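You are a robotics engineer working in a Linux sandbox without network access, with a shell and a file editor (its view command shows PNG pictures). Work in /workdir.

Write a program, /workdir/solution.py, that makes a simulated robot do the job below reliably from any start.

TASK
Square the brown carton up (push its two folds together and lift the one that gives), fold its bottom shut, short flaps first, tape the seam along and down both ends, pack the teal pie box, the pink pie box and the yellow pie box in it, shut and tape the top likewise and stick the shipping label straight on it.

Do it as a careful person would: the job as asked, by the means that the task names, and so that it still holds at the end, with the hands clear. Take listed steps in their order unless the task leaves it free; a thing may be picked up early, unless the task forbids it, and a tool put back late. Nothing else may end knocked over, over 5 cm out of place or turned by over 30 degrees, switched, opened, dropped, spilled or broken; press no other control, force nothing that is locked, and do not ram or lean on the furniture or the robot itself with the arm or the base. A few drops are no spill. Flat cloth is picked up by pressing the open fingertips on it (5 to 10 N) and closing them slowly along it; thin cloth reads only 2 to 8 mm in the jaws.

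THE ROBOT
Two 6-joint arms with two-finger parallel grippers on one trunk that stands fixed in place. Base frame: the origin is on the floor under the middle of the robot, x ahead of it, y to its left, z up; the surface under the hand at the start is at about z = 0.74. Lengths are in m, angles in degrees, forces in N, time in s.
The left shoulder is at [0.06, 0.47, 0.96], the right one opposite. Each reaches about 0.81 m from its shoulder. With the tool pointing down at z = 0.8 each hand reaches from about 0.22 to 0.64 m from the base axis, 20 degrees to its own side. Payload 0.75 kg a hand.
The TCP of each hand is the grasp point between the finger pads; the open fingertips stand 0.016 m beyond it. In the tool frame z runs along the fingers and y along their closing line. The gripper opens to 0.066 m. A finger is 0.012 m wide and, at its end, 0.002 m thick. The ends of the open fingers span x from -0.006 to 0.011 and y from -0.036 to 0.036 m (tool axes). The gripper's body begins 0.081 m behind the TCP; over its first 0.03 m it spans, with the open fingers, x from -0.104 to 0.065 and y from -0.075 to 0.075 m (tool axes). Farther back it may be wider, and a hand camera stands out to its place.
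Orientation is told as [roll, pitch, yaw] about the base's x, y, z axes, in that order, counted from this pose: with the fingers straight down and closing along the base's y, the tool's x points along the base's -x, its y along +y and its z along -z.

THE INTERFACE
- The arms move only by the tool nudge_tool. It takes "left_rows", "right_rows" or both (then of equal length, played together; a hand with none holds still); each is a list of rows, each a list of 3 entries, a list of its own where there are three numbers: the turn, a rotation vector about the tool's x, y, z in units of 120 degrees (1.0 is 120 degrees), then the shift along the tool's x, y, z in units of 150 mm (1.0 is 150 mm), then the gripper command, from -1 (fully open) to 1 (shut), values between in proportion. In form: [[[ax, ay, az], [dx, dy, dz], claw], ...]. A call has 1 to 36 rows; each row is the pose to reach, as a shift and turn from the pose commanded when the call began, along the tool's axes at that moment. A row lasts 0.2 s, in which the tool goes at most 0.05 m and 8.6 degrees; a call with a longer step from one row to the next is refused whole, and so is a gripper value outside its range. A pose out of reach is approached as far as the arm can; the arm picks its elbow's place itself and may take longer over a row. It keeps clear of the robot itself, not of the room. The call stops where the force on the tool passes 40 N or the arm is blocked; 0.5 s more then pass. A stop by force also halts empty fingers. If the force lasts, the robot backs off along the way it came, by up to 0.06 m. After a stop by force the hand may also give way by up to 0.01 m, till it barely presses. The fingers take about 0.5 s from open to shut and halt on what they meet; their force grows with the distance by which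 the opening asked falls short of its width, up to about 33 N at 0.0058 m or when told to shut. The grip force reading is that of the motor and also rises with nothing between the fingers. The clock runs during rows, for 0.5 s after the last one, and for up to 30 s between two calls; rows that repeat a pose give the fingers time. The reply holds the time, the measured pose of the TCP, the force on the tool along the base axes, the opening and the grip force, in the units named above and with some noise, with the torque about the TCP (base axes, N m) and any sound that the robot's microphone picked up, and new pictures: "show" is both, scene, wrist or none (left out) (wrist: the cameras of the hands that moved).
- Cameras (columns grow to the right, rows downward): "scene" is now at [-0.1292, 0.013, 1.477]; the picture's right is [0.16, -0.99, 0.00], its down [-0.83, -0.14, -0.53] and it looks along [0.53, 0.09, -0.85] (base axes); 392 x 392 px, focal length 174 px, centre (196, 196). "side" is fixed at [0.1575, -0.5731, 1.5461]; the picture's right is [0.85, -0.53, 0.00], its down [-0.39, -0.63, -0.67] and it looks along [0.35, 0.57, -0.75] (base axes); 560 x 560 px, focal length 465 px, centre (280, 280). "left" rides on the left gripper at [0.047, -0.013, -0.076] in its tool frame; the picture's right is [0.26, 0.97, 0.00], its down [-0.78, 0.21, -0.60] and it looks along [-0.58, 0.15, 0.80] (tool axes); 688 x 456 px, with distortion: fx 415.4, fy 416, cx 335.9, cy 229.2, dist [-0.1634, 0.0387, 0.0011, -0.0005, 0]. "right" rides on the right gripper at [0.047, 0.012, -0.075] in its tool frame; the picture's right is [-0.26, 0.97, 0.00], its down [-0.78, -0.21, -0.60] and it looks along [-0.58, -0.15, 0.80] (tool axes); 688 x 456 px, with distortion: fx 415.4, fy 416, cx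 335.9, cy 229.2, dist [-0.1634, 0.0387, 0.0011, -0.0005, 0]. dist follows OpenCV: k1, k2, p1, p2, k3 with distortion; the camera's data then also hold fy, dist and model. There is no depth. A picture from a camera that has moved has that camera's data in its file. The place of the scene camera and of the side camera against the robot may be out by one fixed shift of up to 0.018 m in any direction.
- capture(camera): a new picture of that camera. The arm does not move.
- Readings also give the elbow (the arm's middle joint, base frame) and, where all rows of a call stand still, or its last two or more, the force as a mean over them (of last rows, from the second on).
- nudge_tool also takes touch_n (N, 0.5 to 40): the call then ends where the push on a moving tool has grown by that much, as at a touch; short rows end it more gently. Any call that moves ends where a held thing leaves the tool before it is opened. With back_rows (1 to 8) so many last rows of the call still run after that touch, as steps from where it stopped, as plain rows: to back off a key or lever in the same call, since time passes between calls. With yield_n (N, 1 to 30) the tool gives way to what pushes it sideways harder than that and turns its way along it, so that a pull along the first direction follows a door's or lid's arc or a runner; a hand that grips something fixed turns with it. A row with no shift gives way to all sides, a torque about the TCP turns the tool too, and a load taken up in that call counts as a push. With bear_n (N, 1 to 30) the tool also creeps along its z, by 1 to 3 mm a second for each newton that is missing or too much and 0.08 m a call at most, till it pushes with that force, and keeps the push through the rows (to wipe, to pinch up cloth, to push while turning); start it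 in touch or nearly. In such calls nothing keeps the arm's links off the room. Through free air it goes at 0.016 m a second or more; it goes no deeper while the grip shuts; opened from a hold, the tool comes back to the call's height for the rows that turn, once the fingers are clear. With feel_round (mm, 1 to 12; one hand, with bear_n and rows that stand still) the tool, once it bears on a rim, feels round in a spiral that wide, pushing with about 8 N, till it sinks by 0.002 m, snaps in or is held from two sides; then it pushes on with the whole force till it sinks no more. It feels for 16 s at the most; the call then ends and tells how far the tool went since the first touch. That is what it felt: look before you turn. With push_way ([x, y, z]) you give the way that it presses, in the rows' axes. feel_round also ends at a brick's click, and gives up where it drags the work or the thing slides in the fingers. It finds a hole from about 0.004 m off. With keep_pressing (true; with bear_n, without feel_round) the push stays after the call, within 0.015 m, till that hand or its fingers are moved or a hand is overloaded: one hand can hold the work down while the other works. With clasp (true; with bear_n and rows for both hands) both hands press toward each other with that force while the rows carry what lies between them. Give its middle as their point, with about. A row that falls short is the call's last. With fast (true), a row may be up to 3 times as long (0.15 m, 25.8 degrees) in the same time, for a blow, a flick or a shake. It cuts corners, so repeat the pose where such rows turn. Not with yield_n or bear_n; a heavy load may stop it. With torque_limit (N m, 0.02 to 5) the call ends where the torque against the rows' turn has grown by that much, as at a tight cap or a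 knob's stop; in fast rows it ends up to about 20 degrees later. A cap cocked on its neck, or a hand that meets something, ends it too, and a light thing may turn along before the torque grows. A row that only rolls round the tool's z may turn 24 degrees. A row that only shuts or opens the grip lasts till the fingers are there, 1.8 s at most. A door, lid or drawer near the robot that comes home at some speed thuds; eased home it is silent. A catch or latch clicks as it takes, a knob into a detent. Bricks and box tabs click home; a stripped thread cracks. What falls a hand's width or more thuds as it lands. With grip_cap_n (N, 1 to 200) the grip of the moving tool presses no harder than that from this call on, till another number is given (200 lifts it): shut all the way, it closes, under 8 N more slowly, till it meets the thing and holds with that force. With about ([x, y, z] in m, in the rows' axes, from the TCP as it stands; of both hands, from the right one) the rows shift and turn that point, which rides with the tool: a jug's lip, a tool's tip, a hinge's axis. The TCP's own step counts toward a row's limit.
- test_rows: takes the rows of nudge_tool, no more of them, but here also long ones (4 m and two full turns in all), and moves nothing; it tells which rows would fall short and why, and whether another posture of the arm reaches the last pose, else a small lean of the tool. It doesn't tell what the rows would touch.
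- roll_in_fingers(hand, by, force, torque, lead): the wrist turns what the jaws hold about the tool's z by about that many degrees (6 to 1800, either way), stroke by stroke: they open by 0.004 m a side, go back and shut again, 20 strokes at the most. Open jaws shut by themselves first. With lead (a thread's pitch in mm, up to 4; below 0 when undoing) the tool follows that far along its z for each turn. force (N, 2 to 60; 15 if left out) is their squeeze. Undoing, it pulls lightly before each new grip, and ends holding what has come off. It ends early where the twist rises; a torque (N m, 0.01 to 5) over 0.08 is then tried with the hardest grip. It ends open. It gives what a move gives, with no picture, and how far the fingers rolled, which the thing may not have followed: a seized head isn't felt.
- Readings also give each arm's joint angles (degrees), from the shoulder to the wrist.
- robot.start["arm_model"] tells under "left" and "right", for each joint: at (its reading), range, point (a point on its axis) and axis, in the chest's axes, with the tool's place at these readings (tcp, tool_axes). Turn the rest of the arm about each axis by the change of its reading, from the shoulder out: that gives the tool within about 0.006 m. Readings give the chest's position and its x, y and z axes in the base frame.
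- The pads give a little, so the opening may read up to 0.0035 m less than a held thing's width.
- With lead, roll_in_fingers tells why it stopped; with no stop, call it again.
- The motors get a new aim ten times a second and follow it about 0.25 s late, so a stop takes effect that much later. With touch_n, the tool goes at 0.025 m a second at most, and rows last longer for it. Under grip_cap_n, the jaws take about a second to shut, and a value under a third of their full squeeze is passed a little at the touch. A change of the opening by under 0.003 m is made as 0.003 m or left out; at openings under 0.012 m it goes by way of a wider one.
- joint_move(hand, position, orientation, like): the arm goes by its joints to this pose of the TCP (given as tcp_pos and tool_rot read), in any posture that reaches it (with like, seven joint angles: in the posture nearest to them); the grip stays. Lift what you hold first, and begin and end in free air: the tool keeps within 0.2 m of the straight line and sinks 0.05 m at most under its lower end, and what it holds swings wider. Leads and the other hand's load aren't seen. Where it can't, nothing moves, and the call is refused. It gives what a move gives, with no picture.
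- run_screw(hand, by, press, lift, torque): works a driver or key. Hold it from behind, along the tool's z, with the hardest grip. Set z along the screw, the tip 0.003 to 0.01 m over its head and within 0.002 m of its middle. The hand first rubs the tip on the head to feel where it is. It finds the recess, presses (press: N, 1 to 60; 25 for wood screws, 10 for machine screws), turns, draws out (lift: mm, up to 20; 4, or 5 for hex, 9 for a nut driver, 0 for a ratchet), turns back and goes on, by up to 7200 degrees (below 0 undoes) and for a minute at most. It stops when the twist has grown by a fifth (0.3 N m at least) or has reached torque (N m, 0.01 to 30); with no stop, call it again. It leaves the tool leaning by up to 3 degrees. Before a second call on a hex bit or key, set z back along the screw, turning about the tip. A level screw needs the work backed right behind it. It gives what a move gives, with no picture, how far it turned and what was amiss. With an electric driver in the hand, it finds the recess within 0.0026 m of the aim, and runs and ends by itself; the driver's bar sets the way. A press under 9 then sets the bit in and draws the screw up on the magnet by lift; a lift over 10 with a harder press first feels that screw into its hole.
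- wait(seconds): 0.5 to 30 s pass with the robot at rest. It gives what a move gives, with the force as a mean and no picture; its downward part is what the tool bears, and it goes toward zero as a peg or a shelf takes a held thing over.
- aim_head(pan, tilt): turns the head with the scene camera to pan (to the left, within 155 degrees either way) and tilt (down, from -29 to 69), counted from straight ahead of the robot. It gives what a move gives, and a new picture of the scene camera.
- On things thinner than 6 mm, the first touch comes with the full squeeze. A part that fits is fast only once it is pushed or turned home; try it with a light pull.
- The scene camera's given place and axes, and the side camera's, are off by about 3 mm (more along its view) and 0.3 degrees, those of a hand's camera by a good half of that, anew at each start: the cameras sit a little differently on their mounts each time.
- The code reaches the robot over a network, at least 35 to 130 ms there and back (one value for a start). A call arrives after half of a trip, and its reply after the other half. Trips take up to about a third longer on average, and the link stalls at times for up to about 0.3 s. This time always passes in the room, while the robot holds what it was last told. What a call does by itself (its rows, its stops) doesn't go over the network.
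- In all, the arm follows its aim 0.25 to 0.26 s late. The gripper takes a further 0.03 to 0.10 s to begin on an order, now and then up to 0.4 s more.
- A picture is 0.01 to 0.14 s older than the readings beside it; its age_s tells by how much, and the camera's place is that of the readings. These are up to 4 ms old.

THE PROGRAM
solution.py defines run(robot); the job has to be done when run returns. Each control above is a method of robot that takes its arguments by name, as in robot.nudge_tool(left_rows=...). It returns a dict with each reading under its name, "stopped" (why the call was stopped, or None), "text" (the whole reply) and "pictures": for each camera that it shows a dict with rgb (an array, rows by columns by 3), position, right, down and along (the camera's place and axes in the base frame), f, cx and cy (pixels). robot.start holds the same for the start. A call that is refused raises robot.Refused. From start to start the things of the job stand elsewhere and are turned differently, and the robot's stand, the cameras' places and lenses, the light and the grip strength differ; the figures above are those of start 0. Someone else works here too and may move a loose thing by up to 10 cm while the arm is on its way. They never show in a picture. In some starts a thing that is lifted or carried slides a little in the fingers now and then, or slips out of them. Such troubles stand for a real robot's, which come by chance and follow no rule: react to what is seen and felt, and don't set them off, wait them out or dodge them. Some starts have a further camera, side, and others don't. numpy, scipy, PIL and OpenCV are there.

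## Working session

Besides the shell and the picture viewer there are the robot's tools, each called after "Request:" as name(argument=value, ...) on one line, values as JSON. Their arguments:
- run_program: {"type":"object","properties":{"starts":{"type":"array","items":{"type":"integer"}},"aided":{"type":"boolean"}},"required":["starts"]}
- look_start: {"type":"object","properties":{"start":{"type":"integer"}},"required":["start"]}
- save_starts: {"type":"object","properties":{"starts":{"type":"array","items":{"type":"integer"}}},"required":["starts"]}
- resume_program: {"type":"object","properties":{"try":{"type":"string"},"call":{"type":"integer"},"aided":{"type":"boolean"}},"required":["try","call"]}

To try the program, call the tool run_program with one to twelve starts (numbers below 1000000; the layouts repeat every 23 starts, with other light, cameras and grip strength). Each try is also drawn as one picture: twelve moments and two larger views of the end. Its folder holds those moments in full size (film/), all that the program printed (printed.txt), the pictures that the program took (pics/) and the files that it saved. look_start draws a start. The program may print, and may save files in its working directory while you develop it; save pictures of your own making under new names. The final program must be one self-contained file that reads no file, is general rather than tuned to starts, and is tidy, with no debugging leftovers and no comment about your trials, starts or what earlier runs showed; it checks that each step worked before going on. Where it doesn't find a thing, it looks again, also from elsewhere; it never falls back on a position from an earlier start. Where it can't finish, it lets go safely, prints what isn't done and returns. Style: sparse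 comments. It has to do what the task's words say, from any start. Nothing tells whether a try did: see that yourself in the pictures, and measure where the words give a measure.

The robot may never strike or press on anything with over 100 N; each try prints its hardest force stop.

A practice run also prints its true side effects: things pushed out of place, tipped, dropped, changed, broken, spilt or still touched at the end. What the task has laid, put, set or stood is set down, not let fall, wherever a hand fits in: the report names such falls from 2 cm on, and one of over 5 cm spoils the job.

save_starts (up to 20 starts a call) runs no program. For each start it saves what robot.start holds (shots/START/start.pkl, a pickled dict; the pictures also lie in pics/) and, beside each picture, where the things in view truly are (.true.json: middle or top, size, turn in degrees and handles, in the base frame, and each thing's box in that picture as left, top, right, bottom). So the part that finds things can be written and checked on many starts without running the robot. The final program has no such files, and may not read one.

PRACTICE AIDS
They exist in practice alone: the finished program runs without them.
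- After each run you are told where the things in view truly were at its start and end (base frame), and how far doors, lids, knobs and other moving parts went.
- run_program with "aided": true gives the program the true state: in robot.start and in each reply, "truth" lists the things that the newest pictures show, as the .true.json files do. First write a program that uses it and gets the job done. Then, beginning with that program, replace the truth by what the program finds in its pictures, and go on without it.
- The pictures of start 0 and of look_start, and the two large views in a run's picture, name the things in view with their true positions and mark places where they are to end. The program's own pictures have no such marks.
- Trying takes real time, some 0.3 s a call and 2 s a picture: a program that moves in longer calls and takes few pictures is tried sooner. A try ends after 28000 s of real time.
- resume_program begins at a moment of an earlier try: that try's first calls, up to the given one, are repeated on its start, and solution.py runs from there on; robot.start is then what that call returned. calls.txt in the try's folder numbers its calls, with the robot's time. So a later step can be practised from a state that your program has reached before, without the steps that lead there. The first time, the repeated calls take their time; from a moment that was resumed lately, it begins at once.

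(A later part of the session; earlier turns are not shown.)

```bash
cd /workdir && cat src/h_square.py src/i_fold.py
```

```text
# ---------------------------------------------------------------- squaring up

def flat_place(bot):
    """Where both hands can work on the flat carton, clear of the feeder."""
    for y in np.arange(-0.075, -0.12, -0.01):
        place = np.array([max(0.47, bot.edge + 0.152), y, -90])
        if clearance((np.concatenate(FLAT.shape(place)), 0), bot.things['feeder']) > 0.005:
            break
    return place


def drag_flat(bot):
    """Slides the flat carton into place under the fingertips."""
    goal = flat_place(bot)

    def finger(hand, along, lean, *place):
        spot = Lying(*place, 2).at(0, along, 0.009)
        return tip(spot, leaning(lean, bearing(spot - hand.arm.shoulder), True), 0, -2.5 * Z)

    for _ in range(4):
        start = np.array(bot.carton.values[:3])
        if abs((start - goal) / [0.008, 0.012, 4]).max() < 1:
            return
        leans = [lean for lean in range(10, 50, 4)
                 if all(bot.left.reaches(finger(bot.left, 0.03, lean, *place).up(0.02), 0.2) for place in (start, goal))]
        if leans:
            spots, end = {'left': (bot.left, 0.03, leans[0]), 'right': (bot.right, 0.27, 15)}, goal
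        else:
            spots, end = {'right': (bot.right, 0.18, 25)}, np.r_[goal[:2], start[2]]

        def fingers(*place):
            return tuple(finger(*spot, *place) for spot in spots.values())

        aims = dict(zip(spots, fingers(*start)))
        for name, aim in aims.items():
            bot.travel(name, aim.pushing().up(0.05 + SHORT * sin(bot.carton.corner)).back(0.02))
        still_there(bot)
        bot.go(**{name: aim.pushing().up(0.015) for name, aim in aims.items()})
        offsets = bot.touch(**aims)
        paths = zip(*sweep_of(fingers, [start, end], 0.008))
        bot.follow(**{name: [aim.moved(offset) for aim in path] for name, offset, path in zip(spots, offsets, paths)})
        bot.settle(*spots, within=0.003, limit=0.04)
        bot.carton = Lying(*end, 2)
        bot.withdraw(0.05, **{name: 0.015 * Z for name in spots})
        look(bot, *HANDS)
    raise Trouble('the flat carton could not be slid into place')


def lift_fold(bot):
    """Holds the lower layer by the strip that sticks out from under the upper one, and lifts the right fold."""
    flat = bot.carton

    def holder(away, height, F=ZERO):
        return tip(flat.at(away, min(0.112, flat.y + 0.19), height + 0.0015), flat.axes @ leaning(48, -5, flip=-1), 0, F)

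    def beside(away, along, height, F=ZERO):
        return tip(flat.at(away, along, height + 0.0015), flat.axes @ leaning(45, 90), 0.06, F, y=-0.03)

    def off_gun(away):
        return min(0.012, clearance(bot.right.balls(bot.right.posture(beside(away, 0.38, 0))), bot.things['gun']))

    lifter = partial(beside, max((-0.065, -0.045, -0.025, -0.085), key=off_gun))

    def arc(angle):
        radius = np.interp(angle, (0, 30), (0.139, 0.13))
        return lifter(LONG + radius * cos(angle) + BOARD * sin(angle), radius * sin(angle) + BOARD * (1 - cos(angle)))

    def holding():
        return 0.0015 < bot.left.tip[2] - TABLE - 0.0015 - left[2] < 0.0062

    bot.travel('left', holder(-0.138, 0.07).back(0.03))
    bot.travel('right', lifter(0.38, 0.06).back(0.03))
    still_there(bot)
    bot.go(left=holder(-0.138, 0.02), right=lifter(0.38, 0.02))
    left, right = bot.touch(left=holder(-0.138, 0, -3 * Z), right=lifter(0.38, 0, -3 * Z))
    bot.go(step=0.005, hold=1, left=holder(-0.136, 0.0062).moved(left), right=lifter(0.38, 0, -1.5 * Z).moved(right))
    for away in (-0.13, -0.124, -0.118):
        bot.settle('left', within=0.001, tries=2)
        bot.go(step=0.002, hold=1, left=holder(away, 0.0062).moved(left))
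    bot.go(step=0.002, hold=1, left=holder(-0.118, 0.003, flat.away - 8 * Z).moved(left))
    need(holding(), 'the fingers missed the lower layer')
    bot.go(step=0.004, hold=1, right=lifter(0.348, 0, -1.5 * Z).moved(right))
    for angles in ((1, 15), (15, 40), (40, 127), (127, 50)):
        bot.follow(right=[aim.moved(right) for aim in sweep_of(arc, [(angle,) for angle in angles], 0.012)])
        need(holding(), 'the lower layer slipped away')
    bot.carton = flat.like(*flat.values[:3], 56)
    bot.withdraw(left=0.008 * Z - 0.005 * flat.away, right=0.05 * flat.along)
    look(bot, *HANDS)
    need(bot.carton.corner >= 45, 'the carton did not open')


def left_fold(carton, corner, along=0.0, lean=45):
    """The open fingers low on the left wall."""
    spot = carton.at(0, 0.014 * cos(corner) / sin(corner) - 0.004 + along, 0.017)
    return tip(spot, carton.axes @ leaning(lean, -90, True), 0.06, x=-0.004)


def right_fold(carton, corner, down=0.0, push=0.0):
    """The fingers astride the upper right fold; they open with it, so that they don't wedge."""
    half = min(0.033, 0.041 * sin(corner / 2) + BOARD * cos(corner / 2))
    depth = (half * cos(corner / 2) - BOARD) / sin(corner / 2)
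    R = carton.axes @ leaning(90 - corner / 2, 90)
    fold = carton.at(0, LONG + SHORT * cos(corner), BOARD + SHORT * sin(corner))
    return tip(fold + R[:, 2] * depth, R, min(0.066, 2 * half + 0.005), push * R[:, 2] - down * Z)


def push_folds(bot):
    """Pushes the two folds together, then bends the creases on until the carton stays square."""
    carton = bot.carton
    shift = max(0, carton.at(0, 0, 0)[1] + 0.05)
    start = left_fold(carton, carton.corner, -0.016, 25 if shift > 0.03 else 45)
    bot.travel('left', start.up(0.09))
    still_there(bot)
    bot.go(step=0.02, left=start)
    bot.go(step=0.012, turn=3, hold=1, left=left_fold(carton, carton.corner, shift))
    bot.carton = carton.like(*carton.at(0, LONG / 2 + shift, 0)[:2])
    look(bot, 'right')
    carton = bot.carton
    need(carton.corner > 38, 'the carton sank back')
    start = right_fold(carton, carton.corner)
    bot.travel('right', start.back(0.06).up(0.02).opened(0.066))
    bot.go(right=start.back(0.04).opened(0.066))
    bot.go(step=0.01, right=start.opened(0.066), left=left_fold(carton, carton.corner))
    bot.go(hold=1, right=start)
    corners = np.linspace(min(carton.corner, 85), 92, 12)
    bot.follow(left=[left_fold(carton, corner) for corner in corners],
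               right=[right_fold(carton, corner, push=1.5) for corner in corners])
    bot.go(right=right_fold(carton, 92, 4))
    bot.withdraw(0.03, left=0.03 * Z - 0.04 * carton.along)
    bot.go(left=bot.left.aim.moved(0.1 * Z - 0.12 * carton.along - 0.08 * carton.away))
    bot.follow(right=[right_fold(carton, corner, np.interp(corner, (92, 130), (4, 1.5))) for corner in np.linspace(92, 142, 12)]
               + [right_fold(carton, corner, np.interp(corner, (92, 130), (0, 1))) for corner in np.linspace(142, 88, 12)])
    bot.carton = carton.like(*carton.values[:3], 76)
    bot.withdraw(0.03, right=0.04 * Z + 0.04 * carton.along)
    look(bot, *HANDS)
    need(bot.carton.corner >= 68, 'the carton did not stay square')


def square_up(bot):
    if isinstance(bot.carton, Standing):
        return
    if bot.carton.corner < 45:
        drag_flat(bot)
        lift_fold(bot)
    if bot.carton.corner < 68:
        push_folds(bot)


def pinch(bot, name, aim, then=(), back=0.06, up=0.03, check=True):
    """Takes hold of a flap."""
    ready = aim.pushing().opened(0.04)
    bot.travel(name, ready.back(back).up(up), [aim, *then])
    if check:
        still_there(bot)
    bot.go(**{name: ready.back(0.04)})
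    bot.go(step=0.015, **{name: ready})
    bot.settle(name)
    bot.grip(name, 0, 3, grip_cap_n=200)
    need(0.001 < bot.hands[name].width < 0.006, 'the fingers missed the flap')


def let_go(bot, name, back=0.06):
    hand = bot.hands[name]
    bot.go(hold=1, **{name: hand.aim.pushing().opened(0.025)})
    bot.go(**{name: hand.aim.back(back)})


def upturned(bot):
    return max(0.405, bot.edge + 0.095), -0.125, 90


def turn_over(bot):
    """Takes the carton by a bottom flap and stands it on its top flaps."""
    if isinstance(bot.carton, Standing):
        return
    lying = bot.carton
    standing = Standing(*upturned(bot), lying.corner, 0, 0, 0, 0, inverted=True)

    def held(x, y, z, yaw, turn):
        a = heading(yaw)
        inward = about(a, turn) @ heading(yaw - 90)
        return Aim(np.array([x, y, z]) - inward * 0.056, frame(inward * cos(16) + a * sin(16), np.cross(a, inward)), 0)

    start = lying.centre - lying.away * HEIGHT / 2 + Z * (SHORT * sin(lying.corner) + BOARD) / 2
    end, yaw = standing.at(0, (SHORT + BOARD) / 2), lying.yaw + 180
    keys = [(*start, yaw, 0), (*start + 0.02 * Z, yaw, 0)]
    for turn in range(15, 91, 15):
        x, y, _ = start + (end - start) * (turn / 90) ** 2
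        keys.append((x, y, TABLE + 0.017 + 0.156 * cos(turn) + 0.177 * sin(turn), yaw + (90 - yaw) * turn / 90, turn))
    path, landing = sweep_of(held, keys), sweep_of(held, [keys[-1], (*end + 0.01 * Z, 90, 92), (*end, 90, 90)], 0.005)
    pinch(bot, 'right', held(*keys[0]), path, 0.05, 0.07)
    bot.right.carry(0.8)
    try:
        bot.follow(right=path)
        bot.carton = standing
        bot.follow(right=landing)
    finally:
        bot.right.carry()
    let_go(bot, 'right')
    look(bot, *HANDS, also=[lying])
    need(isinstance(bot.carton, Standing), 'the carton did not stand up')


# ---------------------------------------------------------------- folding the flaps

WORK = 0.397, -0.114, 150
FOLDED = 30


def flap_pinch(carton, side, angle=0, along=0.0, lean=0, flip=-1, F=ZERO):
    """The jaws round a long flap: side is 1 for the far one and -1 for the near one."""
    edge, normal = flap_axes(carton.far * side, angle)
    hinge = carton.at(along - side * SHORT / 2 * cos(carton.corner), side * SHORT / 2 * sin(carton.corner))
    R = frame(-edge * cos(lean) - carton.a * sin(lean), flip * side * normal)
    return Aim(hinge + edge * 0.055 + normal * BOARD / 2, R, 0, F)


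def short_push(carton, end, angle, far, lean, side, gap=0.0, force=0.0, radius=None):
    """The shut fingers on the outside of a short flap: end is 1 for the left one and -1 for the right one."""
    out = carton.a * end
    edge, normal = flap_axes(out, angle)
    radius = radius or np.interp(angle, (50, 100, 135), (0.064, 0.045, 0.035))
    hinge = carton.at(end * LONG / 2 - far * cos(carton.corner), far, -0.004)
    R = about(-carton.a, side) @ leaning(np.interp(angle, (0, 60, 130), lean), bearing(-out), flip=-end)
    return tip(hinge + edge * radius + normal * (BOARD + 0.002 + gap), R, 0, -normal * force)


def squared_about(carton, side):
    """The carton with right corners and its far or near wall left in place."""
    return carton.like(*carton.at(-side * SHORT / 2 * cos(carton.corner))[:2], carton.yaw, 90)


def slide(bot, goal, side=-1, along=0.0, via=()):
    """Drags the standing carton by a long flap to the goal (x, y, yaw), and keeps hold of it."""
    carton = bot.carton
    angle = carton.flaps[FAR if side > 0 else NEAR]

    def held(*place):
        return flap_pinch(carton.like(*place), side, angle, along)

    path = sweep_of(held, [carton.values[:3], *via, goal], 0.012, 4)
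    pinch(bot, 'right', held(*carton.values[:3]), path)
    bot.follow(right=path)
    bot.settle('right', within=0.002, limit=0.03)
    bot.carton = carton.like(*goal)


def near_to(carton, goal, within=(0.01, 0.01, 5)):
    return (abs(np.subtract(carton.values[:3], goal)) < within).all()


def fold_left_short(bot):
    """The right hand holds the far wall while the left one squares the corners and folds the left flap."""
    carton = bot.carton
    square = squared_about(carton, 1)
    pinch(bot, 'right', flap_pinch(carton, 1, carton.flaps[FAR], -0.05, -16))
    hold = bot.right.aim

    def push(angle, far=0.058, **how):
        return short_push(square, 1, angle, far, (35, 28, 16), 24, **how)

    start = push(0, -0.055, gap=0.02 + SHORT * max(0, cos(carton.corner)), radius=0.01)
    bot.travel('left', start.up(0.1), [push(angle) for angle in range(0, 140, 20)])
    bot.go(left=start)
    bot.go(step=0.008, hold=1, left=push(0, -0.055, gap=-0.003, force=0.5, radius=0.01))
    bot.go(left=push(0, -0.055, gap=0.025, radius=0.01))
    bot.go(left=push(0, gap=0.025))
    bot.settle('left')
    bot.go(step=0.008, left=push(0))
    angles = np.arange(2, 137, 4)
    bot.follow(left=[push(angle, force=2) for angle in angles],
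               right=[hold.pushing(square.a * np.interp(angle, (0, 10, 100, 130), (0, 2, 2, 0))) for angle in angles])
    bot.follow(left=[push(angle) for angle in range(130, 45, -8)], right=[hold])
    bot.carton = square.with_flaps(left=66)
    bot.withdraw(0.04, left=0.04 * square.a - 0.02 * square.far + 0.04 * Z)
    let_go(bot, 'right')
    look(bot, *HANDS)


def fold_right_short(bot):
    """The left hand holds the near wall while the right one folds the right flap."""
    carton = bot.carton
    pinch(bot, 'left', flap_pinch(carton, -1, carton.flaps[NEAR], 0.065, 30, 1))
    hold = bot.left.aim

    def push(angle, **how):
        return short_push(carton, -1, angle, np.interp(angle, (70, 115), (-0.035, 0.015)), (30, 25, 16),
                          np.interp(angle, (70, 120), (0, 12)), **how)

    bot.travel('right', push(0, gap=0.03).up(0.05), [push(angle) for angle in range(0, 130, 20)])
    bot.go(right=push(0, gap=0.03))
    bot.go(step=0.008, right=push(0))
    angles = np.arange(4, 122, 4)
    bot.follow(right=[push(angle, force=min(4, 1 + angle / 4)) for angle in angles],
               left=[hold.pushing(-carton.a * np.interp(angle, (0, 30, 60, 100), (1, 4.5, 4, 0))) for angle in angles])
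    bot.follow(right=[push(angle) for angle in range(116, 40, -8)], left=[hold])
    bot.carton = carton.with_flaps(right=53)
    bot.withdraw(right=ZERO)
    let_go(bot, 'left')
    look(bot, *HANDS)


def fold_bottom_shorts(bot):
    for flap, fold in ((LEFT, fold_left_short), (RIGHT, fold_right_short)):
        if bot.carton.flaps[flap] < FOLDED:
            bot.carton = bot.carton.facing(90)
            if not near_to(bot.carton, upturned(bot), (0.025, 0.025, 12)):
                slide(bot, upturned(bot))
                let_go(bot, 'right')
                look(bot, *HANDS)
            fold(bot)
            need(bot.carton.flaps[flap] >= FOLDED, 'a short flap did not stay folded')


def fold_top_shorts(bot):
    """Both hands fold the short flaps at once, so that their pushes cancel."""
    carton = bot.carton
    if min(carton.flaps[LEFT], carton.flaps[RIGHT]) >= FOLDED:
        return

    def push(angle, **how):
        sides = {'left': (1, np.interp(angle, (60, 120), (0, 10))), 'right': (-1, np.interp(angle, (60, 120), (20, 10)))}
        return {name: short_push(carton, end, angle, 0, (28, 25, 18), side, **how) for name, (end, side) in sides.items()}

    def play(steps):
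        bot.follow(**{name: [step[name] for step in steps] for name in HANDS})

    for name, aim in push(0, gap=0.025).items():
        bot.travel(name, aim.up(0.05), [push(angle)[name] for angle in range(0, 140, 20)])
    still_there(bot)
    bot.go(**push(0, gap=0.025))
    bot.go(step=0.008, **push(0))
    play([push(angle, force=min(3, 1 + angle / 4)) for angle in range(2, 132, 4)])
    play([push(angle) for angle in range(126, 50, -8)])
    bot.carton = carton.with_flaps(left=66, right=66)
    bot.withdraw(0.08, left=ZERO, right=ZERO)
    look(bot, *HANDS)
    need(min(bot.carton.flaps[LEFT], bot.carton.flaps[RIGHT]) >= FOLDED, 'the short flaps did not stay folded')


def bring_to_work(bot):
    """Puts the carton where it is shut, taped and labelled."""
    for _ in range(3):
        bot.carton = bot.carton.facing(WORK[2])
        if near_to(bot.carton, WORK):
            return
        slide(bot, WORK)
        let_go(bot, 'right')
        look(bot, *HANDS)
    need(near_to(bot.carton, WORK, (0.02, 0.02, 8)), 'the carton could not be slid into place')


def near_sweep(carton, angle, gap=0.0, force=0.0):
    """One finger of the left hand on the near flap; once that is shut, the other one rests on the far flap."""
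    w = 0.034
    edge, normal = flap_axes(-carton.far, angle)
    spot = carton.at(0.05, w / 2 - SHORT / 2, 0.004) + edge * (SHORT - w) / 2 + normal * (BOARD + gap)
    return tip(spot, leaning(45, carton.yaw + 180, True, -1), w, -normal * force)


def shut_long_flaps(bot):
    """Ends with the left hand holding both long flaps down."""
    carton = bot.carton
    far, near = carton.flaps[FAR], carton.flaps[NEAR]

    def twist(angle, down=0.0):
        return flap_pinch(carton, 1, angle, 0.09, 50, F=-down * Z)

    def across_shorts(height, far=0.015, down=0.0):
        R = about(-carton.a, 20) @ leaning(46.5, carton.yaw)
        return tip(carton.at(0.055, far, height), R, 0, -down * Z, x=0.006)

    def on_far_flap(angle, down=0.0):
        height = BOARD + 0.002 + (SHORT / 2 - 0.02) * cos(angle) / sin(angle)
        return tip(carton.at(-0.04, 0.02, height), leaning(25, carton.yaw, True), 0, -down * Z)

    pinch(bot, 'left', twist(far), [twist(angle) for angle in range(0, 80, 10)])
    if far < 30:
        bot.travel('right', across_shorts(0.13))
        bot.go(right=across_shorts(0.05))
        bot.go(step=0.008, hold=1, right=across_shorts(-0.005, down=10))
        bot.follow(left=[twist(angle, 2) for angle in np.linspace(far, 40, 9)])
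        bot.go(right=across_shorts(0.02, 0.005))
        bot.go(right=across_shorts(0.11, 0))
    bot.follow(left=[twist(angle, 4) for angle in np.linspace(max(far, 40), 70, 7)])
    bot.carton = carton.with_flaps(70, near, 88, 88)
    bot.travel('right', on_far_flap(70).up(0.09))
    bot.go(right=on_far_flap(70).up(0.012))
    bot.go(step=0.005, right=on_far_flap(70, 4))
    bot.go(hold=1, left=twist(70).opened(0.008))
    bot.go(step=0.015, left=twist(70).opened(0.008).back(0.04))
    bot.go(step=0.004, hold=1, right=on_far_flap(90, 10))
    need(bot.right.tip[2] < carton.top[2] + 0.017, 'the far flap did not shut')
    bot.go(left=bot.left.aim.moved(0.09 * Z + 0.01 * carton.a))
    bot.carton = carton.with_flaps(90, near, 89, 89)
    look(bot, 'left')
    carton = bot.carton
    near = min(carton.flaps[NEAR], 80)
    start = near_sweep(carton, near, 0.016)
    bot.travel('left', start.up(0.04), [near_sweep(carton, angle) for angle in range(0, 91, 15)])
    bot.go(step=0.015, left=start)
    bot.settle('left', within=0.003)
    bot.go(step=0.006, left=near_sweep(carton, near))
    bot.follow(left=[near_sweep(carton, angle, force=np.interp((angle - near) / (90 - near), (0, 0.33, 1), (1, 4, 7)))
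                     for angle in np.linspace(near, 90, 18)])
    bot.go(hold=1, left=near_sweep(carton, 90, force=9))
    bot.carton = carton.with_flaps(90, 90, 90, 90)
    bot.withdraw(0.03, right=0.02 * Z)
    bot.go(right=bot.right.aim.moved(0.07 * Z + 0.08 * heading(carton.yaw + 130)))
    look(bot, 'right')
    need(min(bot.carton.flaps) > 75, 'the flaps did not shut')
```

```bash
cd /workdir && cat src/j_tape.py src/k_pack.py src/l_label.py src/m_main.py
```

```text
# ---------------------------------------------------------------- taping

ROLLER = 0.012


class Grip:
    """How the gun sits in the right hand: the fingers' pitch, and the TCP's place along and over the handle."""

    def __init__(self, pitch=50, along=-0.187, over=-0.005):
        self.values = pitch, along, over
        self.R, self.p = from_rpy((0, -pitch, 0)) @ about(Z, 180), np.array([along, 0.033, over])

    def parts(self, aim):
        axes = aim.R @ self.R.T
        return gun_parts(aim.p - axes @ self.p, axes.T)

    def load(self, hand):
        outline = np.concatenate([*gun_parts(ZERO, np.eye(3)), box((-ROLLER, ROLLER), (-ROLLER, 0.03), (-0.026, 0.026))])
        hand.carry(4.5, (outline - self.p) @ self.R, ([-0.13, 0.045, 0] - self.p) @ self.R, -self.p @ self.R)

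    def rolling(self, carton, along, height, lean, F=ZERO):
        """The roller's middle over the seam, with the handle leaning ahead."""
        forward, ahead = -Z * cos(lean) - carton.a * sin(lean), carton.a * cos(lean) - Z * sin(lean)
        axes = np.column_stack([forward, -ahead, -carton.far])
        return Aim(carton.at(along, 0, height) + axes @ self.p, axes @ self.R, 0, F)


def on_handle(gun, roll, lean=25, along=-0.183, over=-0.002):
    axes = about(Z, gun[2])
    R = axes @ about(X, roll) @ from_rpy((0, -lean, 0)) @ about(Z, 180)
    return Aim(np.r_[gun[:2], GUN_LEVEL] + axes @ [along, 0.033, over], R, 0.045)


def handle_roll(bot):
    """The tilt across the handle that keeps the wrist off its limits and its straight posture."""
    def ease(roll):
        aim = on_handle(bot.gun, roll)
        return min(0.4, bot.right.ease([aim.back(by) for by in (0.08, 0.04, 0)] + [aim.up(by) for by in (0.04, 0.08, 0.12)]))

    return max((-12, 12, -6, 6, 0), key=ease)


def take_gun(bot):
    for _ in range(3):
        find_gun(bot)
        roll = handle_roll(bot)
        aim = on_handle(bot.gun, roll)
        bot.travel('right', aim.back(0.1).opened(0.066), [aim.back(0.05), aim, aim.up(0.04), aim.up(0.08), aim.up(0.12)])
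        closer = fit(lying_gun, bot.gun, (0.006, 0.006, 2), [bot.view('right')], BROWN, (0.012, 0.006, 0.003))
        if closer.match > 0.4:
            bot.gun = closer.values
            break
    else:
        raise Trouble('the tape gun was not seen from close by')
    aim = on_handle(bot.gun, roll)
    bot.go(right=aim.back(0.05))
    bot.go(step=0.015, hold=1, right=aim)
    bot.settle('right')
    bot.grip('right', 0, 4, grip_cap_n=200)
    need(0.017 < bot.right.width < 0.027, 'the fingers missed the handle of the tape gun')
    del bot.things['gun']
    Grip().load(bot.right)
    bot.go(step=0.015, hold=2, right=bot.right.aim.up(0.12))


def measure_grip(bot):
    """The gun swings in the fingers as it is lifted; the cameras tell where it has come to rest."""
    views = [bot.view('right'), bot.view('scene')]
    views[0].hidden *= 0
    found = fit(lambda values: Grip(*values).parts(bot.right.now), Grip().values, (8, 0.008, 0.006), views, RED,
                (0.03, 0.015, 0.008, 0.004, 0.002))
    need(found.match > 0.35 and 22 < found.values[0] < 66, 'the tape gun sits badly in the fingers')
    return Grip(*found.values)


def return_gun(bot, grip):
    """Lays the gun where it was taken from; it comes down nose first and levels itself in the fingers."""
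    aim = on_handle(bot.gun, handle_roll(bot), 28, *grip.values[1:]).opened(0)
    hand = bot.right
    bot.travel('right', aim.up(0.13), [aim.up(0.08), aim.up(0.04), aim, aim.back(0.04), aim.back(0.08)])
    bot.go(step=0.02, right=aim.up(0.1))
    hand.weight = 2
    bot.go(step=0.008, right=aim.up(0.02))
    hand.carry()
    bot.go(step=0.005, hold=1, right=aim.up(0.003))
    bot.grip('right', 0.045)
    bot.go(right=hand.aim.back(0.08))
    bot.things['gun'] = gun_blocks(bot.gun)


def steadying(carton, down=0.0):
    return tip(carton.at(0.03, 0.058, 0.005), leaning(48, carton.yaw + 90, True), 0.05, -down * Z)


def run_tape(bot, grip):
    """Rolls up one end, along the seam and down the other end; the corners are rounded in the air."""
    carton = bot.carton
    wall, top = LONG / 2 + BOARD + ROLLER, BOARD / 2 + ROLLER

    def roller(along, height, lean, F=ZERO):
        return grip.rolling(carton, along, height, lean, F)

    bot.go(right=roller(-wall - 0.02, 0.035, -15))
    bot.go(right=roller(-wall - 0.014, -0.054, -15))
    bot.settle('right', limit=0.03)
    [inward] = bot.touch(right=roller(-wall, -0.054, -15, 3 * carton.a))
    bot.go(step=0.005, right=roller(-wall, -0.008, -15, 3 * carton.a).moved(inward))
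    bot.go(hold=1, right=roller(-wall - 0.006, -0.008, -15))
    bot.go(step=0.008, right=roller(-wall - 0.006, top + 0.014, -15))
    bot.go(step=0.008, right=roller(-0.097, top + 0.012, -15))
    bot.settle('right', limit=0.03)
    [down] = bot.touch(right=roller(-0.097, top, -15, -5 * Z))
    force = 0.4 * carton.a - 5.3 * Z
    bot.go(step=0.006, right=roller(-0.06, top, -15, force).moved(down))
    bot.go(step=0.006, turn=3, right=roller(0, top, 10, force).moved(down))
    bot.withdraw(0.015, left=0.015 * Z)
    bot.go(left=steadying(carton).up(0.03))
    bot.go(left=steadying(carton))
    bot.go(hold=1, left=steadying(carton, 8))
    bot.go(step=0.006, hold=1, right=roller(0.098, top, 10, force).moved(down))
    bot.go(right=roller(0.1, top + 0.008, 10).moved(down))
    bot.go(step=0.008, turn=5, right=roller(wall + 0.014, top + 0.006, 58).moved(down))
    bot.go(step=0.008, right=roller(wall + 0.013, -0.01, 60).moved(down))
    bot.settle('right', limit=0.03)
    [inward] = bot.touch(right=roller(wall, -0.011, 60, -3 * carton.a).moved(down))
    bot.go(step=0.005, hold=1, right=roller(wall, -0.053, 60, -3 * carton.a - 0.5 * Z).moved(down + inward))
    bot.go(right=roller(wall + 0.004, -0.053, 60).moved(down))
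    away = (0.004, -0.053, 60), (0.015, -0.056, 55), (0.03, -0.056, 40), (0.055, -0.04, 30), (0.07, 0, 25), (0.07, 0.04, 25), (0.04, 0.09, 20)
    bot.follow(right=sweep_of(lambda out, *rest: roller(wall + out, *rest), away, 0.01, 3))
    bot.withdraw(0.03, left=0.02 * Z)
    bot.go(left=bot.left.aim.moved(0.06 * Z + 0.12 * heading(carton.yaw - 60)), right=roller(0.05, 0.13, 10))


def shut_and_tape(bot):
    shut_long_flaps(bot)
    grip = Grip()
    course = [grip.rolling(bot.carton, *key) for key in ((-0.14, 0.035, -15), (-0.12, -0.05, -15), (0, 0.015, 10), (0.12, -0.05, 60))]
    take_gun(bot)
    try:
        bot.travel('right', course[0], course)
        bot.settle('right', limit=0.03)
        grip = measure_grip(bot)
        grip.load(bot.right)
        run_tape(bot, grip)
    finally:
        return_gun(bot, grip)
    look(bot, *HANDS)
    need(min(bot.carton.flaps) > 75, 'the tape does not hold the flaps')


# ---------------------------------------------------------------- turning back and packing

def clasp(x, y, z, line, turn, dip, gap=0.0, force=5.0):
    """Both open grippers astride opposite upright edges; line runs from the right hand to the left one."""
    spun = about(heading(line), turn)
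    aims = []
    for side in (1, -1):
        out = heading(line) * side
        R = frame(-out * cos(dip) - spun[:, 2] * sin(dip), -spun @ heading(line + 90))
        corner = (-0.004 if R[:, 0] @ out > 0 else 0.006) * min(1, abs(dip) / 9)
        aims.append(tip(np.array([x, y, z]) + out * (0.105 + gap), R, 0.066, -out * force, x=corner))
    return tuple(aims)


def turn_back(bot):
    """Lifts the carton between both hands and turns it on to its taped bottom."""
    carton = bot.carton
    if not carton.inverted:
        return
    x, y, line = max(0.385, bot.edge + 0.075), -0.11, 100
    keys = [(carton.x, carton.y, TABLE + 0.088, carton.yaw - 28, 0, 33), (carton.x, carton.y, TABLE + 0.11, carton.yaw - 28, 0, 30),
            (x, y, TABLE + 0.19, line, 0, 10), (x, y, TABLE + 0.19, line, -90, 0), (x, y, TABLE + 0.19, line, -180, -10),
            (x, y, TABLE + 0.11, line, -180, -35), (x, y, TABLE + 0.087, line, -180, -35)]
    paths = dict(zip(HANDS, zip(*sweep_of(clasp, keys, 0.01, 4))))

    def both(key, gap=0.0, force=0.0):
        return dict(zip(HANDS, clasp(*key, gap, force)))

    for name, aim in both(keys[0], 0.02).items():
        bot.travel(name, aim.up(0.13), paths[name])
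    still_there(bot)
    bot.go(**both(keys[0], 0.02))
    bot.go(step=0.015, **both(keys[0], 0.006))
    bot.settle(*HANDS)
    bot.left.firm = bot.right.firm = True
    try:
        bot.go(hold=2, **both(keys[0], force=5))
        bot.follow(**paths)
        bot.go(hold=1, **both(keys[-1]))
    finally:
        bot.left.firm = bot.right.firm = False
    bot.carton = Standing(x, y, line - 32, 90, 0, 0, 0, 0, inverted=False)
    bot.go(**both(keys[-1], 0.05))
    bot.withdraw(0.11, left=ZERO, right=ZERO)
    look(bot, *HANDS, also=[carton])
    need(not bot.carton.inverted, 'the carton did not turn over')


def packing_place(bot):
    """Near the pie boxes, but with room for the hand that picks them."""
    nearest_pie = min(bot.pies[colour][1] for colour in PIES if colour not in bot.packed)
    return max(0.345, bot.edge + 0.045), min(-0.04, nearest_pie - 0.162), 0


def open_for_packing(bot):
    """Turns the carton across, and bends its right long flap outward to make room for the gripper."""
    find_pies(bot)
    goal = packing_place(bot)
    for _ in range(3):
        bot.carton = bot.carton.facing(0)
        if near_to(bot.carton, goal, (0.012, 0.012, 7)):
            break
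        slide(bot, goal, 1, -0.078, [(goal[0] + 0.01, min(goal[1], -0.1), 0)] if abs(bot.carton.yaw) > 15 else [])
        let_go(bot, 'right')
        look(bot, *HANDS)
    carton = bot.carton
    if carton.flaps[FAR] > -33:
        bend_flap(bot, -97, -50)
        need(bot.carton.flaps[FAR] <= -33, 'the flap did not stay open')


def bend_flap(bot, to, rest):
    """The left hand holds the near flap while the right one bends the far flap to an angle and back to its rest."""
    carton = bot.carton
    angles = [(carton.flaps[FAR],), (to,), (rest,)]
    path = sweep_of(lambda angle: flap_pinch(carton, 1, angle, -0.078), angles)
    pinch(bot, 'right', flap_pinch(carton, 1, carton.flaps[FAR], -0.078), path)
    pinch(bot, 'left', flap_pinch(carton, -1, carton.flaps[NEAR], 0.035, -15), check=False)
    bot.follow(right=path, left=[bot.left.aim.pushing(-2 * Z)])
    bot.carton = carton.with_flaps(far=rest)
    for name in HANDS:
        let_go(bot, name)
    look(bot, *HANDS)


def pie_hold(centre, yaw, tilt=0.0, lean=7, w=0.0):
    """The jaws across a pie box, the camera toward yaw; tilt turns the box about its length."""
    axes = about(heading(yaw), tilt)
    return tip(centre + axes @ (0.003 * Z - 0.003 * heading(yaw)), axes @ leaning(lean, yaw + 180, True), w)


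def take_pie(bot, colour):
    for _ in range(3):
        place = bot.pies[colour]
        centre = np.r_[place[:2], PIE_LEVEL]

        def merit(yaw):
            aim = pie_hold(centre, yaw, w=0.066)
            free = clearance(bot.left.balls(bot.left.posture(aim)), bot.obstacles('table', *PIES))
            return min(free, 0.012) + 0.1 * min(bot.left.ease([aim]), 0.2) - abs(nearest(yaw, 90) - 90) / 1e5

        yaw = max((place[2], place[2] + 180), key=merit)
        aim = pie_hold(centre, yaw, w=0.066)
        bot.travel('left', pie_hold(centre + 0.12 * Z + 0.04 * heading(yaw), yaw, lean=-8, w=0.066), [aim])
        closer = find(bot.view('left'), PIES[colour], place, 0.16, bot.carton.parts())
        if closer is None:
            find_pies(bot)
            continue
        note_pie(bot, colour, closer)
        if norm(closer[:2] - place[:2]) < 0.02:
            break
    else:
        raise Trouble('the %s pie box was not seen from close by' % colour)
    aim = pie_hold(np.r_[closer[:2], PIE_LEVEL], nearest(closer[2], yaw, 180), w=0.066)
    bot.go(left=aim.up(0.03))
    bot.settle('left')
    bot.go(step=0.012, left=aim)
    bot.settle('left')
    bot.grip('left', 0, 5, grip_cap_n=6)
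    need(0.042 < bot.left.width < 0.052, 'the fingers missed the %s pie box' % colour)
    del bot.things[colour]
    bot.left.carry(1.0, (pie_parts(closer)[0] - aim.p) @ aim.R)
    bot.go(step=0.012, left=bot.left.aim.up(0.04))
    bot.go(left=bot.left.aim.up(0.13))


def pack_pie(bot, colour):
    along, tilt, height = ((0.05, -18, 0.0335), (-0.05, 18, 0.0335), (0, 0, 0.0225))[len(bot.packed)]
    look(bot, 'right')
    take_pie(bot, colour)
    still_there(bot)
    carton = bot.carton

    def held(along, near, height, tilt, lean, w=0.0):
        centre = carton.at(along, -near) * [1, 1, 0] + Z * (TABLE + height)
        return pie_hold(centre, carton.yaw + 90, tilt, lean, w)

    way = [(0, 0.1, 0.215, 0, 18), (0, 0.005, 0.215, 0, 18), (0, -0.004, 0.19, 0, 16), (along, -0.005, 0.12, tilt, 7),
           (along, -0.005, height + 0.02, tilt, 7)]
    bot.travel('left', held(*way[0]), [held(*key) for key in way])
    bot.follow(left=sweep_of(held, way[:4]))
    bot.settle('left')
    bot.go(step=0.02, left=held(*way[4]))
    bot.settle('left')
    bot.go(step=0.007, hold=1, left=held(along, -0.005, height, tilt, 7))
    need(bot.left.width > 0.042, 'the %s pie box slipped out of the fingers' % colour)
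    bot.left.carry()
    bot.grip('left', 0.057)
    bot.packed.append(colour)
    bot.follow(left=sweep_of(lambda *key: held(*key, 0.057), way[::-1]))


def pack_pies(bot):
    for colour in PIES:
        if colour not in bot.packed:
            pack_pie(bot, colour)


def ready_top(bot):
    """Bends the opened flap back, and turns the carton to where it is shut."""
    carton = bot.carton.facing(0)
    if min(carton.flaps[FAR], carton.flaps[NEAR]) < -25:
        look(bot, *HANDS)
        bot.carton = bot.carton.facing(0)
        bend_flap(bot, 22, -3)
    bot.carton = bot.carton.facing(WORK[2] - 180)
    if not near_to(bot.carton, (*WORK[:2], WORK[2] - 180), (0.03, 0.03, 12)):
        slide(bot, (*WORK[:2], WORK[2] - 180), 1, 0, [(bot.carton.x + 0.015, -0.1, bot.carton.yaw)])
        let_go(bot, 'right')
        look(bot, *HANDS)
    bring_to_work(bot)


# ---------------------------------------------------------------- the label

LABEL_OFF = 0.037


def stick_label(bot):
    """Lifts the label by its free end, lays it along the far flap, other end first, and dabs it down."""
    carton = bot.carton = bot.carton.facing(WORK[2])
    find_label(bot)

    def taking(into, height=0.0, w=0.0):
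        edge = np.r_[bot.label[:2], LABEL_LEVEL]
        return tip(edge + heading(bot.label[2]) * into + Z * height, leaning(70, bot.label[2]), w)

    def laying(along, height, w=0.0):
        return tip(carton.at(along, LABEL_OFF, height), leaning(62, carton.yaw + 180), w)

    def dabbing(along, height=0.004, down=0.0):
        return tip(carton.at(along, LABEL_OFF, height), leaning(35, carton.yaw, True), 0.04, -down * Z)

    def dab(along):
        bot.go(right=dabbing(along, 0.022))
        bot.touch(right=dabbing(along, down=4))
        bot.go(right=dabbing(along, 0.022))

    bot.travel('left', taking(-0.05, 0.06, 0.03), [taking(0), laying(0.05, 0.05), laying(0.05, 0.01)])
    bot.go(left=taking(-0.03, 0, 0.03))
    bot.settle('left')
    bot.view('left')
    bot.go(step=0.01, left=taking(0.014, 0, 0.03))
    bot.settle('left')
    bot.grip('left', 0, 3, grip_cap_n=200)
    bot.follow(left=sweep_of(taking, [(0.014, 0), (0.016, 0.015), (0.014, 0.04), (0.005, 0.08), (-0.02, 0.12)], 0.008))
    bot.left.carry(0, box((-0.038, 0.038), (-0.035, 0.035), (0, 0.115)))
    bot.travel('left', laying(0.03, 0.12))
    bot.left.carry()
    still_there(bot)
    keys = [(0.022, 0.09), (0.024, 0.068), (0.034, 0.045), (0.041, 0.025), (0.043, 0.009)]
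    bot.go(left=laying(*keys[0]))
    bot.settle('left')
    bot.follow(left=sweep_of(laying, keys, 0.006))
    bot.travel('right', dabbing(-0.04, 0.1))
    for along in (-0.04, -0.015):
        dab(along)
    bot.go(hold=1, left=laying(0.043, 0.011, 0.006))
    bot.go(step=0.008, left=laying(0.085, 0.012, 0.006))
    bot.go(left=laying(0.15, 0.08, 0.03))
    for along in (0.015, 0.042):
        dab(along)
    bot.go(right=dabbing(0, 0.1))
    look(bot, *HANDS)


# ---------------------------------------------------------------- the job

def retreat(bot):
    """Lets go and lifts the hands off the work."""
    for name, hand in bot.hands.items():
        hand.carry()
        if bot.room(hand, hand.q) > 0.03 and not hand.F.any():
            continue
        free = hand.now.opened(min(0.066, max(hand.w, hand.width + 0.012)))
        for aim in (free, free.back(0.05), free.back(0.05).up(0.08)):
            with suppress(Trouble):
                bot.go(step=0.015, hold=1, **{name: aim})


def attempt(bot, steps, tries=5):
    """Runs the steps, which skip what is already done; after trouble it looks afresh and starts over."""
    for count in range(tries):
        try:
            if count and bot.gun is not None:
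                look(bot, *HANDS)
            for step in steps:
                step(bot)
            return True
        except Trouble as trouble:
            print('Trouble: %s.' % trouble)
            retreat(bot)
    return False


def phases():
    return {'find the things': [calibrate, find_things],
            'square the carton up, shut and tape its bottom':
                [square_up, turn_over, fold_bottom_shorts, bring_to_work, shut_and_tape],
            'stand the carton on its bottom': [turn_back],
            'pack the pie boxes': [open_for_packing, pack_pies],
            'shut and tape the top': [ready_top, fold_top_shorts, bring_to_work, shut_and_tape],
            'stick the label on': [stick_label]}


def work(bot, undone):
    for what, steps in list(undone.items()):
        if not attempt(bot, steps):
            break
        del undone[what]
    for name in HANDS:
        with suppress(Trouble):
            bot.travel(name, AWAY[name])
    print('Not done: %s.' % '; '.join(undone) if undone else 'The carton is packed, taped and labelled.')


def run(robot):
    work(Bot(robot), phases())
```

```bash
cd /workdir && cat dev/hooks.py dev/m2.py dev/r.py b.sh lg.sh mv.sh dev/ed.py
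```

```text
# ======================= DEV HOOKS =======================
import pickle, time, glob, os, traceback
np.set_printoptions(precision=4, suppress=True, linewidth=200)
DRY = globals().get('DRY', False)
_LOG = open('log.txt', 'w'); _CALLS = open('moves.txt', 'w')
FRESH = set(); QUIET = [0]; SCORES = []; LASTFIT = [None]; NC = [0]; LAST = [None]; TRUTH = {}; T0 = time.time(); TAG = ['start']
def log(*a): print('c%d' % NC[0], *a, file=_LOG, flush=True)
class Spy:
    def __init__(s, r): s.r = r; s.start = r.start; s.Refused = r.Refused
    def __getattr__(s, k):
        def f(**a):
            try: rep = getattr(s.r, k)(**a)
            except s.r.Refused as e: NC[0] += 1; log('REFUSED', k, e); raise
            NC[0] += 1; LAST[0] = rep
            if k == 'nudge_tool' and TAG[0] != 'calibrate' and not DRY: print(NC[0], [f.lineno for f in traceback.extract_stack()[-7:-1] if f.name not in ('call', 'send', 'run', 'follow', 'go')], *['%s %s F%s w%.4f q%s' % (h[0], rep[h + '_tcp_pos'], rep[h + '_wrist_force'], rep[h + '_width'], ','.join('%.0f' % x for x in np.delete(rep[h + '_joint angles'], 2))) for h in HANDS if h + '_rows' in a], file=_CALLS, flush=True)
            if rep.get('stopped'): log('STOP', rep['stopped'])
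            extra = [l for l in rep['text'].split('\n') if l and not l.startswith(('left', 'right', 'chest', 'head', 't:', 'pictures', 'stop'))]
            if extra and k != 'capture': log('  TEXT', [e[:150] for e in extra])
            if k == 'capture':
                T = {}
                for t in rep.get('truth', []): T.setdefault(t['name'].replace('brown carton', 'C').strip(), []).append(t)
                al=getattr(BOTS[0],'align',None)
                for t in sum(T.values(),[]) if al else []:
                    if 'centre' in t: t['centre']=about(Z,al[1])@(t['centre']-al[0])+al[2]
                    if 'yaw' in t: t['yaw']+=al[1]
                TRUTH.update(T); FRESH.update(T); s.seen = T
            return rep
        return f
_snap = Bot.snap
BOTS = [None]
def snap(self, name):
    BOTS[0] = self
    v = _snap(self, name)
    if not DRY:
        os.makedirs('v', exist_ok=True); d = dict(v.__dict__); d['rgb'] = cv2.imencode('.png', v.rgb)[1]; d.pop('hidden')
        pickle.dump(dict(view=d, truth=self.robot.seen, white=self.white, carton=self.carton and self.carton.values), open('v/%04d_%s_%s.pkl' % (NC[0], TAG[0], name), 'wb'))
    return v
Bot.snap = snap
def pack_state(o):
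    if isinstance(o, (Hand, Arm, Lying, Standing, View)) or type(o).__name__ in ('Grip',): return ('@', type(o).__name__, pack_state(o.__dict__))
    if isinstance(o, dict): return {k: pack_state(v) for k, v in o.items()}
    return o
def unpack_state(o):
    if isinstance(o, tuple) and len(o) == 3 and isinstance(o[0], str) and o[0] == '@':
        c = globals()[o[1]]; x = c.__new__(c); x.__dict__.update(unpack_state(o[2])); return x
    if isinstance(o, dict): return {k: unpack_state(v) for k, v in o.items()}
    return o
def keep(bot, name):
    if name == 'calibrate' and 'C' in TRUTH: t = TRUTH['C'][0]; bot.align = np.r_[t['centre'][:2], 0], bot.carton.yaw - t['yaw'], np.r_[bot.carton.values[:2], 0]
    log('KEEP', name, 'real %.0f' % (time.time() - T0))
    pickle.dump((NC[0], pack_state({k: v for k, v in bot.__dict__.items() if k not in ('robot', 'left', 'right')})), open(name + '.state', 'wb'))
def restore(robot, run, name):
    n, d = pickle.load(open(glob.glob('/workdir/runs/%s*/%s.state' % (run, name))[0], 'rb')); NC[0] = n
    bot = Bot.__new__(Bot); bot.__dict__.update(unpack_state(d)); bot.left, bot.right = bot.hands['left'], bot.hands['right']; bot.robot = robot
    return bot
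_fit = fit
def fit(shape, guess, spread, views, *a, **k):
    t = time.time(); f = _fit(shape, guess, spread, views, *a, **k)
    LASTFIT[0] = f
    QUIET[0] or log('  FIT', ''.join(v.name[0] for v in views), f.values[:8].round(4), 'sd', f.doubt[:8].round(4) if len(guess) < 9 else '', 'm%.2f n %d %.1fs' % (f.match, f.count, time.time() - t)); return f
def true_carton(bot):
    """(x, y, yaw, corner, flaps) as the truth has it, in the terms of bot.carton."""
    T = {k[1:].strip(): v[0] for k, v in TRUTH.items() if k[0] == 'C' and k in FRESH}
    walls = [T[k]['now'] for k in ('left wall', 'right wall') if k in T] or [180 - T[k]['now'] for k in ('back wall',) if k in T]
    if not walls: return None
    th = np.mean(walls); e = np.array([-cos(th), sin(th), 0]); A, B = [], []
    M = {'': -0.0765 * e, 'back wall': 0.0765 * e, 'left wall': X * 0.1067, 'right wall': -X * 0.1067}
    for k, m in M.items():
        if k in T: A.append(m); B.append(T[k]['centre'])
        for end, sg in (('top', 1), ('bottom', -1)):
            f = (k.split()[0] if k else 'front') + ' %s flap' % end
            if f in T:
                an = T[f]['now']; lg = k in ('', 'back wall'); n = unit(m * Y) if lg else np.sign(m[0]) * np.array([sin(th), cos(th), 0])
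                A.append(m + Z * sg * ((0.0505 if lg else 0.0465) + 0.038 * cos(an)) - n * 0.038 * sin(an)); B.append(T[f]['centre'])
    if len(A) < 4: return None
    A, B = np.array(A), np.array(B); R = Rotation.align_vectors(B - B.mean(0), A - A.mean(0))[0].as_matrix(); c = B.mean(0) - R @ A.mean(0)
    fl = lambda w, end: T.get('%s %s flap' % (w, end), {}).get('now', np.nan)
    if abs(R[2, 2]) < 0.9: p = c + R @ M['']; return np.r_[p[:2], nearest(bearing(-R[:, 0]), -90), th, R[2, 1]]
    end = 'bottom' if R[2, 2] < 0 else 'top'; inv = R[2, 2] < 0
    s = Standing(*c[:2], bearing(R[:, 0]), th if inv else 180 - th, *[fl(w, end) for w in (('back', 'front') if inv else ('front', 'back')) + ('left', 'right')], inverted=inv)
    return np.r_[s.facing(bot.carton.yaw).values, abs(R[2, 2])]
def short(v): return None if v is None else ' '.join('%.0f' % (x * (1000 if i < 2 else 1)) if abs(x) > 1 or i < 2 or x == 0 else '%.2f' % x for i, x in enumerate(v))
_look = look; _refit = refit; _misfit = misfit; _find = find; _touch = Bot.touch; _need = need
def refit(views, guess):
    QUIET[0] = 1; s, c = _refit(views, guess); QUIET[0] = 0; SCORES.append('%.2f' % s); return s, c
def look(bot, *n, **k):
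    SCORES.clear(); FRESH.clear(); old = bot.carton.values
    try: return _look(bot, *n, **k)
    finally: log('look', TAG[0], 's' + ','.join(SCORES), '| exp', short(old), '| got', short(bot.carton.values), '| true', DRY or short(true_carton(bot)))
_vacated = vacated
def vacated(*a):
    m = _vacated(*a); m > 0.008 and log('  vacated %.3f' % m); return m
def find(view, kind, *a):
    QUIET[0] = 1; r = _find(view, kind, *a); QUIET[0] = 0; t = None
    if kind is GUN and 'red tape gun' in FRESH: e = TRUTH['red tape gun'][0]; t = np.r_[(e['centre'] + about(Z, e['yaw']) @ [.1425, -.05, 0])[:2], e['yaw']]
    if kind is LABEL and 'shipping label' in FRESH: e = TRUTH['shipping label'][0]; t = np.r_[(e['centre'] - heading(e['yaw'] + 90) * 0.057)[:2], e['yaw'] + 90]
    if 'pie' in kind.name and 'pie box' in FRESH and r is not None: e = min(TRUTH['pie box'], key=lambda e: norm(r[:2] - e['centre'][:2])); t = np.r_[e['centre'][:2], nearest(e['yaw'], r[2], 180)]
    log('find', kind.name, short(r), 'm%.2f' % LASTFIT[0].match, '| err', None if t is None or r is None else short(r - t)); return r
def touch(self, *a, **k):
    r = _touch(self, *a, **k); log('  touch', {n[0]: round(float(o @ unit(k[n].F)) * 1e3, 1) for n, o in zip(k, r)}); return r
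Bot.touch = touch
NAMES = 'calibrate find_things square_up turn_over fold_bottom_shorts bring_to_work shut_and_tape turn_back open_for_packing pack_pies ready_top fold_top_shorts stick_label'.split()
class Stop(BaseException): pass
LASTSTAGE = [None]; TROUBLES = [0, 99]; SKIP = [0]
def _wrap(name, f):
    def wrapped(bot):
        n = name.replace('fold_', '').replace('_and_', '_') + ('2' if len(bot.packed) == 3 and name in ('bring_to_work', 'shut_and_tape') else ''); TAG[0] = n; c = NC[0]
        f(bot)
        if NC[0] > c: keep(bot, n)
        if n == LASTSTAGE[0]: raise Stop
    return wrapped
for _n in NAMES: globals()[_n] = _wrap(_n, globals()[_n])
_retreat = retreat
def retreat(bot):
    import sys; e = sys.exc_info()[1]
    log('TROUBLE', TAG[0], str(e)[:110], [f.lineno for f in traceback.extract_tb(e.__traceback__) if f.lineno > 1050 and f.name not in ('attempt', 'wrapped')]); TROUBLES[0] += 1
    if not DRY:
        for c in ('scene', 'side'):
            try: bot.robot.capture(camera=c)
            except Exception: pass
    if DRY or TROUBLES[0] >= TROUBLES[1]: raise Stop
    _retreat(bot)
def stages(bot, phase=0, last=None, troubles=3, skip=0):
    LASTSTAGE[0] = last; TROUBLES[1] = troubles; P = dict(list(phases().items())[phase:]); k = next(iter(P)); P[k] = P[k][skip:]
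    try: work(bot, P)
    except Stop: pass
    except Exception: log(traceback.format_exc())
def run(robot): stages(Bot(Spy(robot)))
#!/bin/sh
# b.sh MAIN [dry starts...] : dev build
cd /workdir; m=$1; shift; cat src/*.py dev/hooks.py dev/m2.py $m > solution.py; python3 -m py_compile solution.py && [ -n "$1" ] && python3 dev/dry2.py "$@" 2>&1 | tail -60; true
#!/bin/sh
# lg.sh RUN[_startS] [regex] [tail] [width]
case $1 in *_*) D=/workdir/runs/$1;; *) D=$(ls -d /workdir/runs/$1*);; esac
for d in $D; do echo "== ${d##*/}"; grep -E "${2:-.}" $d/log.txt | grep -v -E "^c[0-9]+ +(fit|KEEP|misfit 0.0)" | sed 's/  */ /g; s/\[ /[/g; s/ 1.00$//; s/ | exp[^|]*|/ |/; s/ -\?0\.[0-9][0-9] / 0 /g; s/ -\?0\.[0-9][0-9] / 0 /g; s/stopped in row/row/; s/; the commanded.*now[a-z ]*//' | tail -${3:-30} | cut -c1-${4:-170}; done
#!/bin/sh
# mv.sh RUN from to : compact moves
python3 - "$@" <<'P'
import sys,re,glob
d=glob.glob('/workdir/runs/%s*'%sys.argv[1])[0]; a,b=int(sys.argv[2]),int(sys.argv[3])
for l in open(d+'/moves.txt'):
    n=int(l.split()[0])
    if a<=n<=b:
        ln=re.findall(r'\d+',l[l.index('['):l.index(']')]); r=l[l.index(']')+1:]
        r=re.sub(r'F\[(.*?)\]',lambda m:'F'+','.join('%.0f'%float(x) for x in m[1].split(',')),r); r=re.sub(r'\[(.*?)\]',lambda m:','.join('%.0f'%(1e3*float(x)) for x in m[1].split(',')),r); r=re.sub(r'w0\.0(\d\d)(\d)',lambda m:'w%d'%round(int(m[1]+m[2])/10),r)
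        if len(sys.argv)<5: r=re.sub(r' q\S+','',r)
        print(n,'L'+([x for x in ln if int(x)>1050] or ln or ['?'])[-1],r.strip())
P
import sys
def sub(f,a,b,n=1):
    p='/workdir/'+(f if '/' in f else 'src/'+f); s=open(p).read()
    if s.count(a)!=n: print('!!',f,s.count(a),a[:70]); return
    open(p,'w').write(s.replace(a,b))
def defn(f,name,new):
    """replace a top-level or method def/class by name"""
    import re
    p='/workdir/'+(f if '/' in f else 'src/'+f); L=open(p).read().split('\n')
    I=[i for i,l in enumerate(L) if re.match(r'\s{0,4}(def|class) %s\b'%name,l)]
    if len(I)>1: I=[i for i in I if not L[i].startswith(' ')] or I
    if len(I)!=1: print('!!',f,name,len(I)); return
    i=I[0]; ind=len(L[i])-len(L[i].lstrip()); j=i+1
    while j<len(L) and (not L[j].strip() or len(L[j])-len(L[j].lstrip())>ind): j+=1
    while not L[j-1].strip(): j-=1
    if not new:
        while j<len(L)-1 and not L[j].strip(): j+=1
    open(p,'w').write('\n'.join(L[:i]+(new.strip('\n').split('\n') if new else [])+L[j:]))
```

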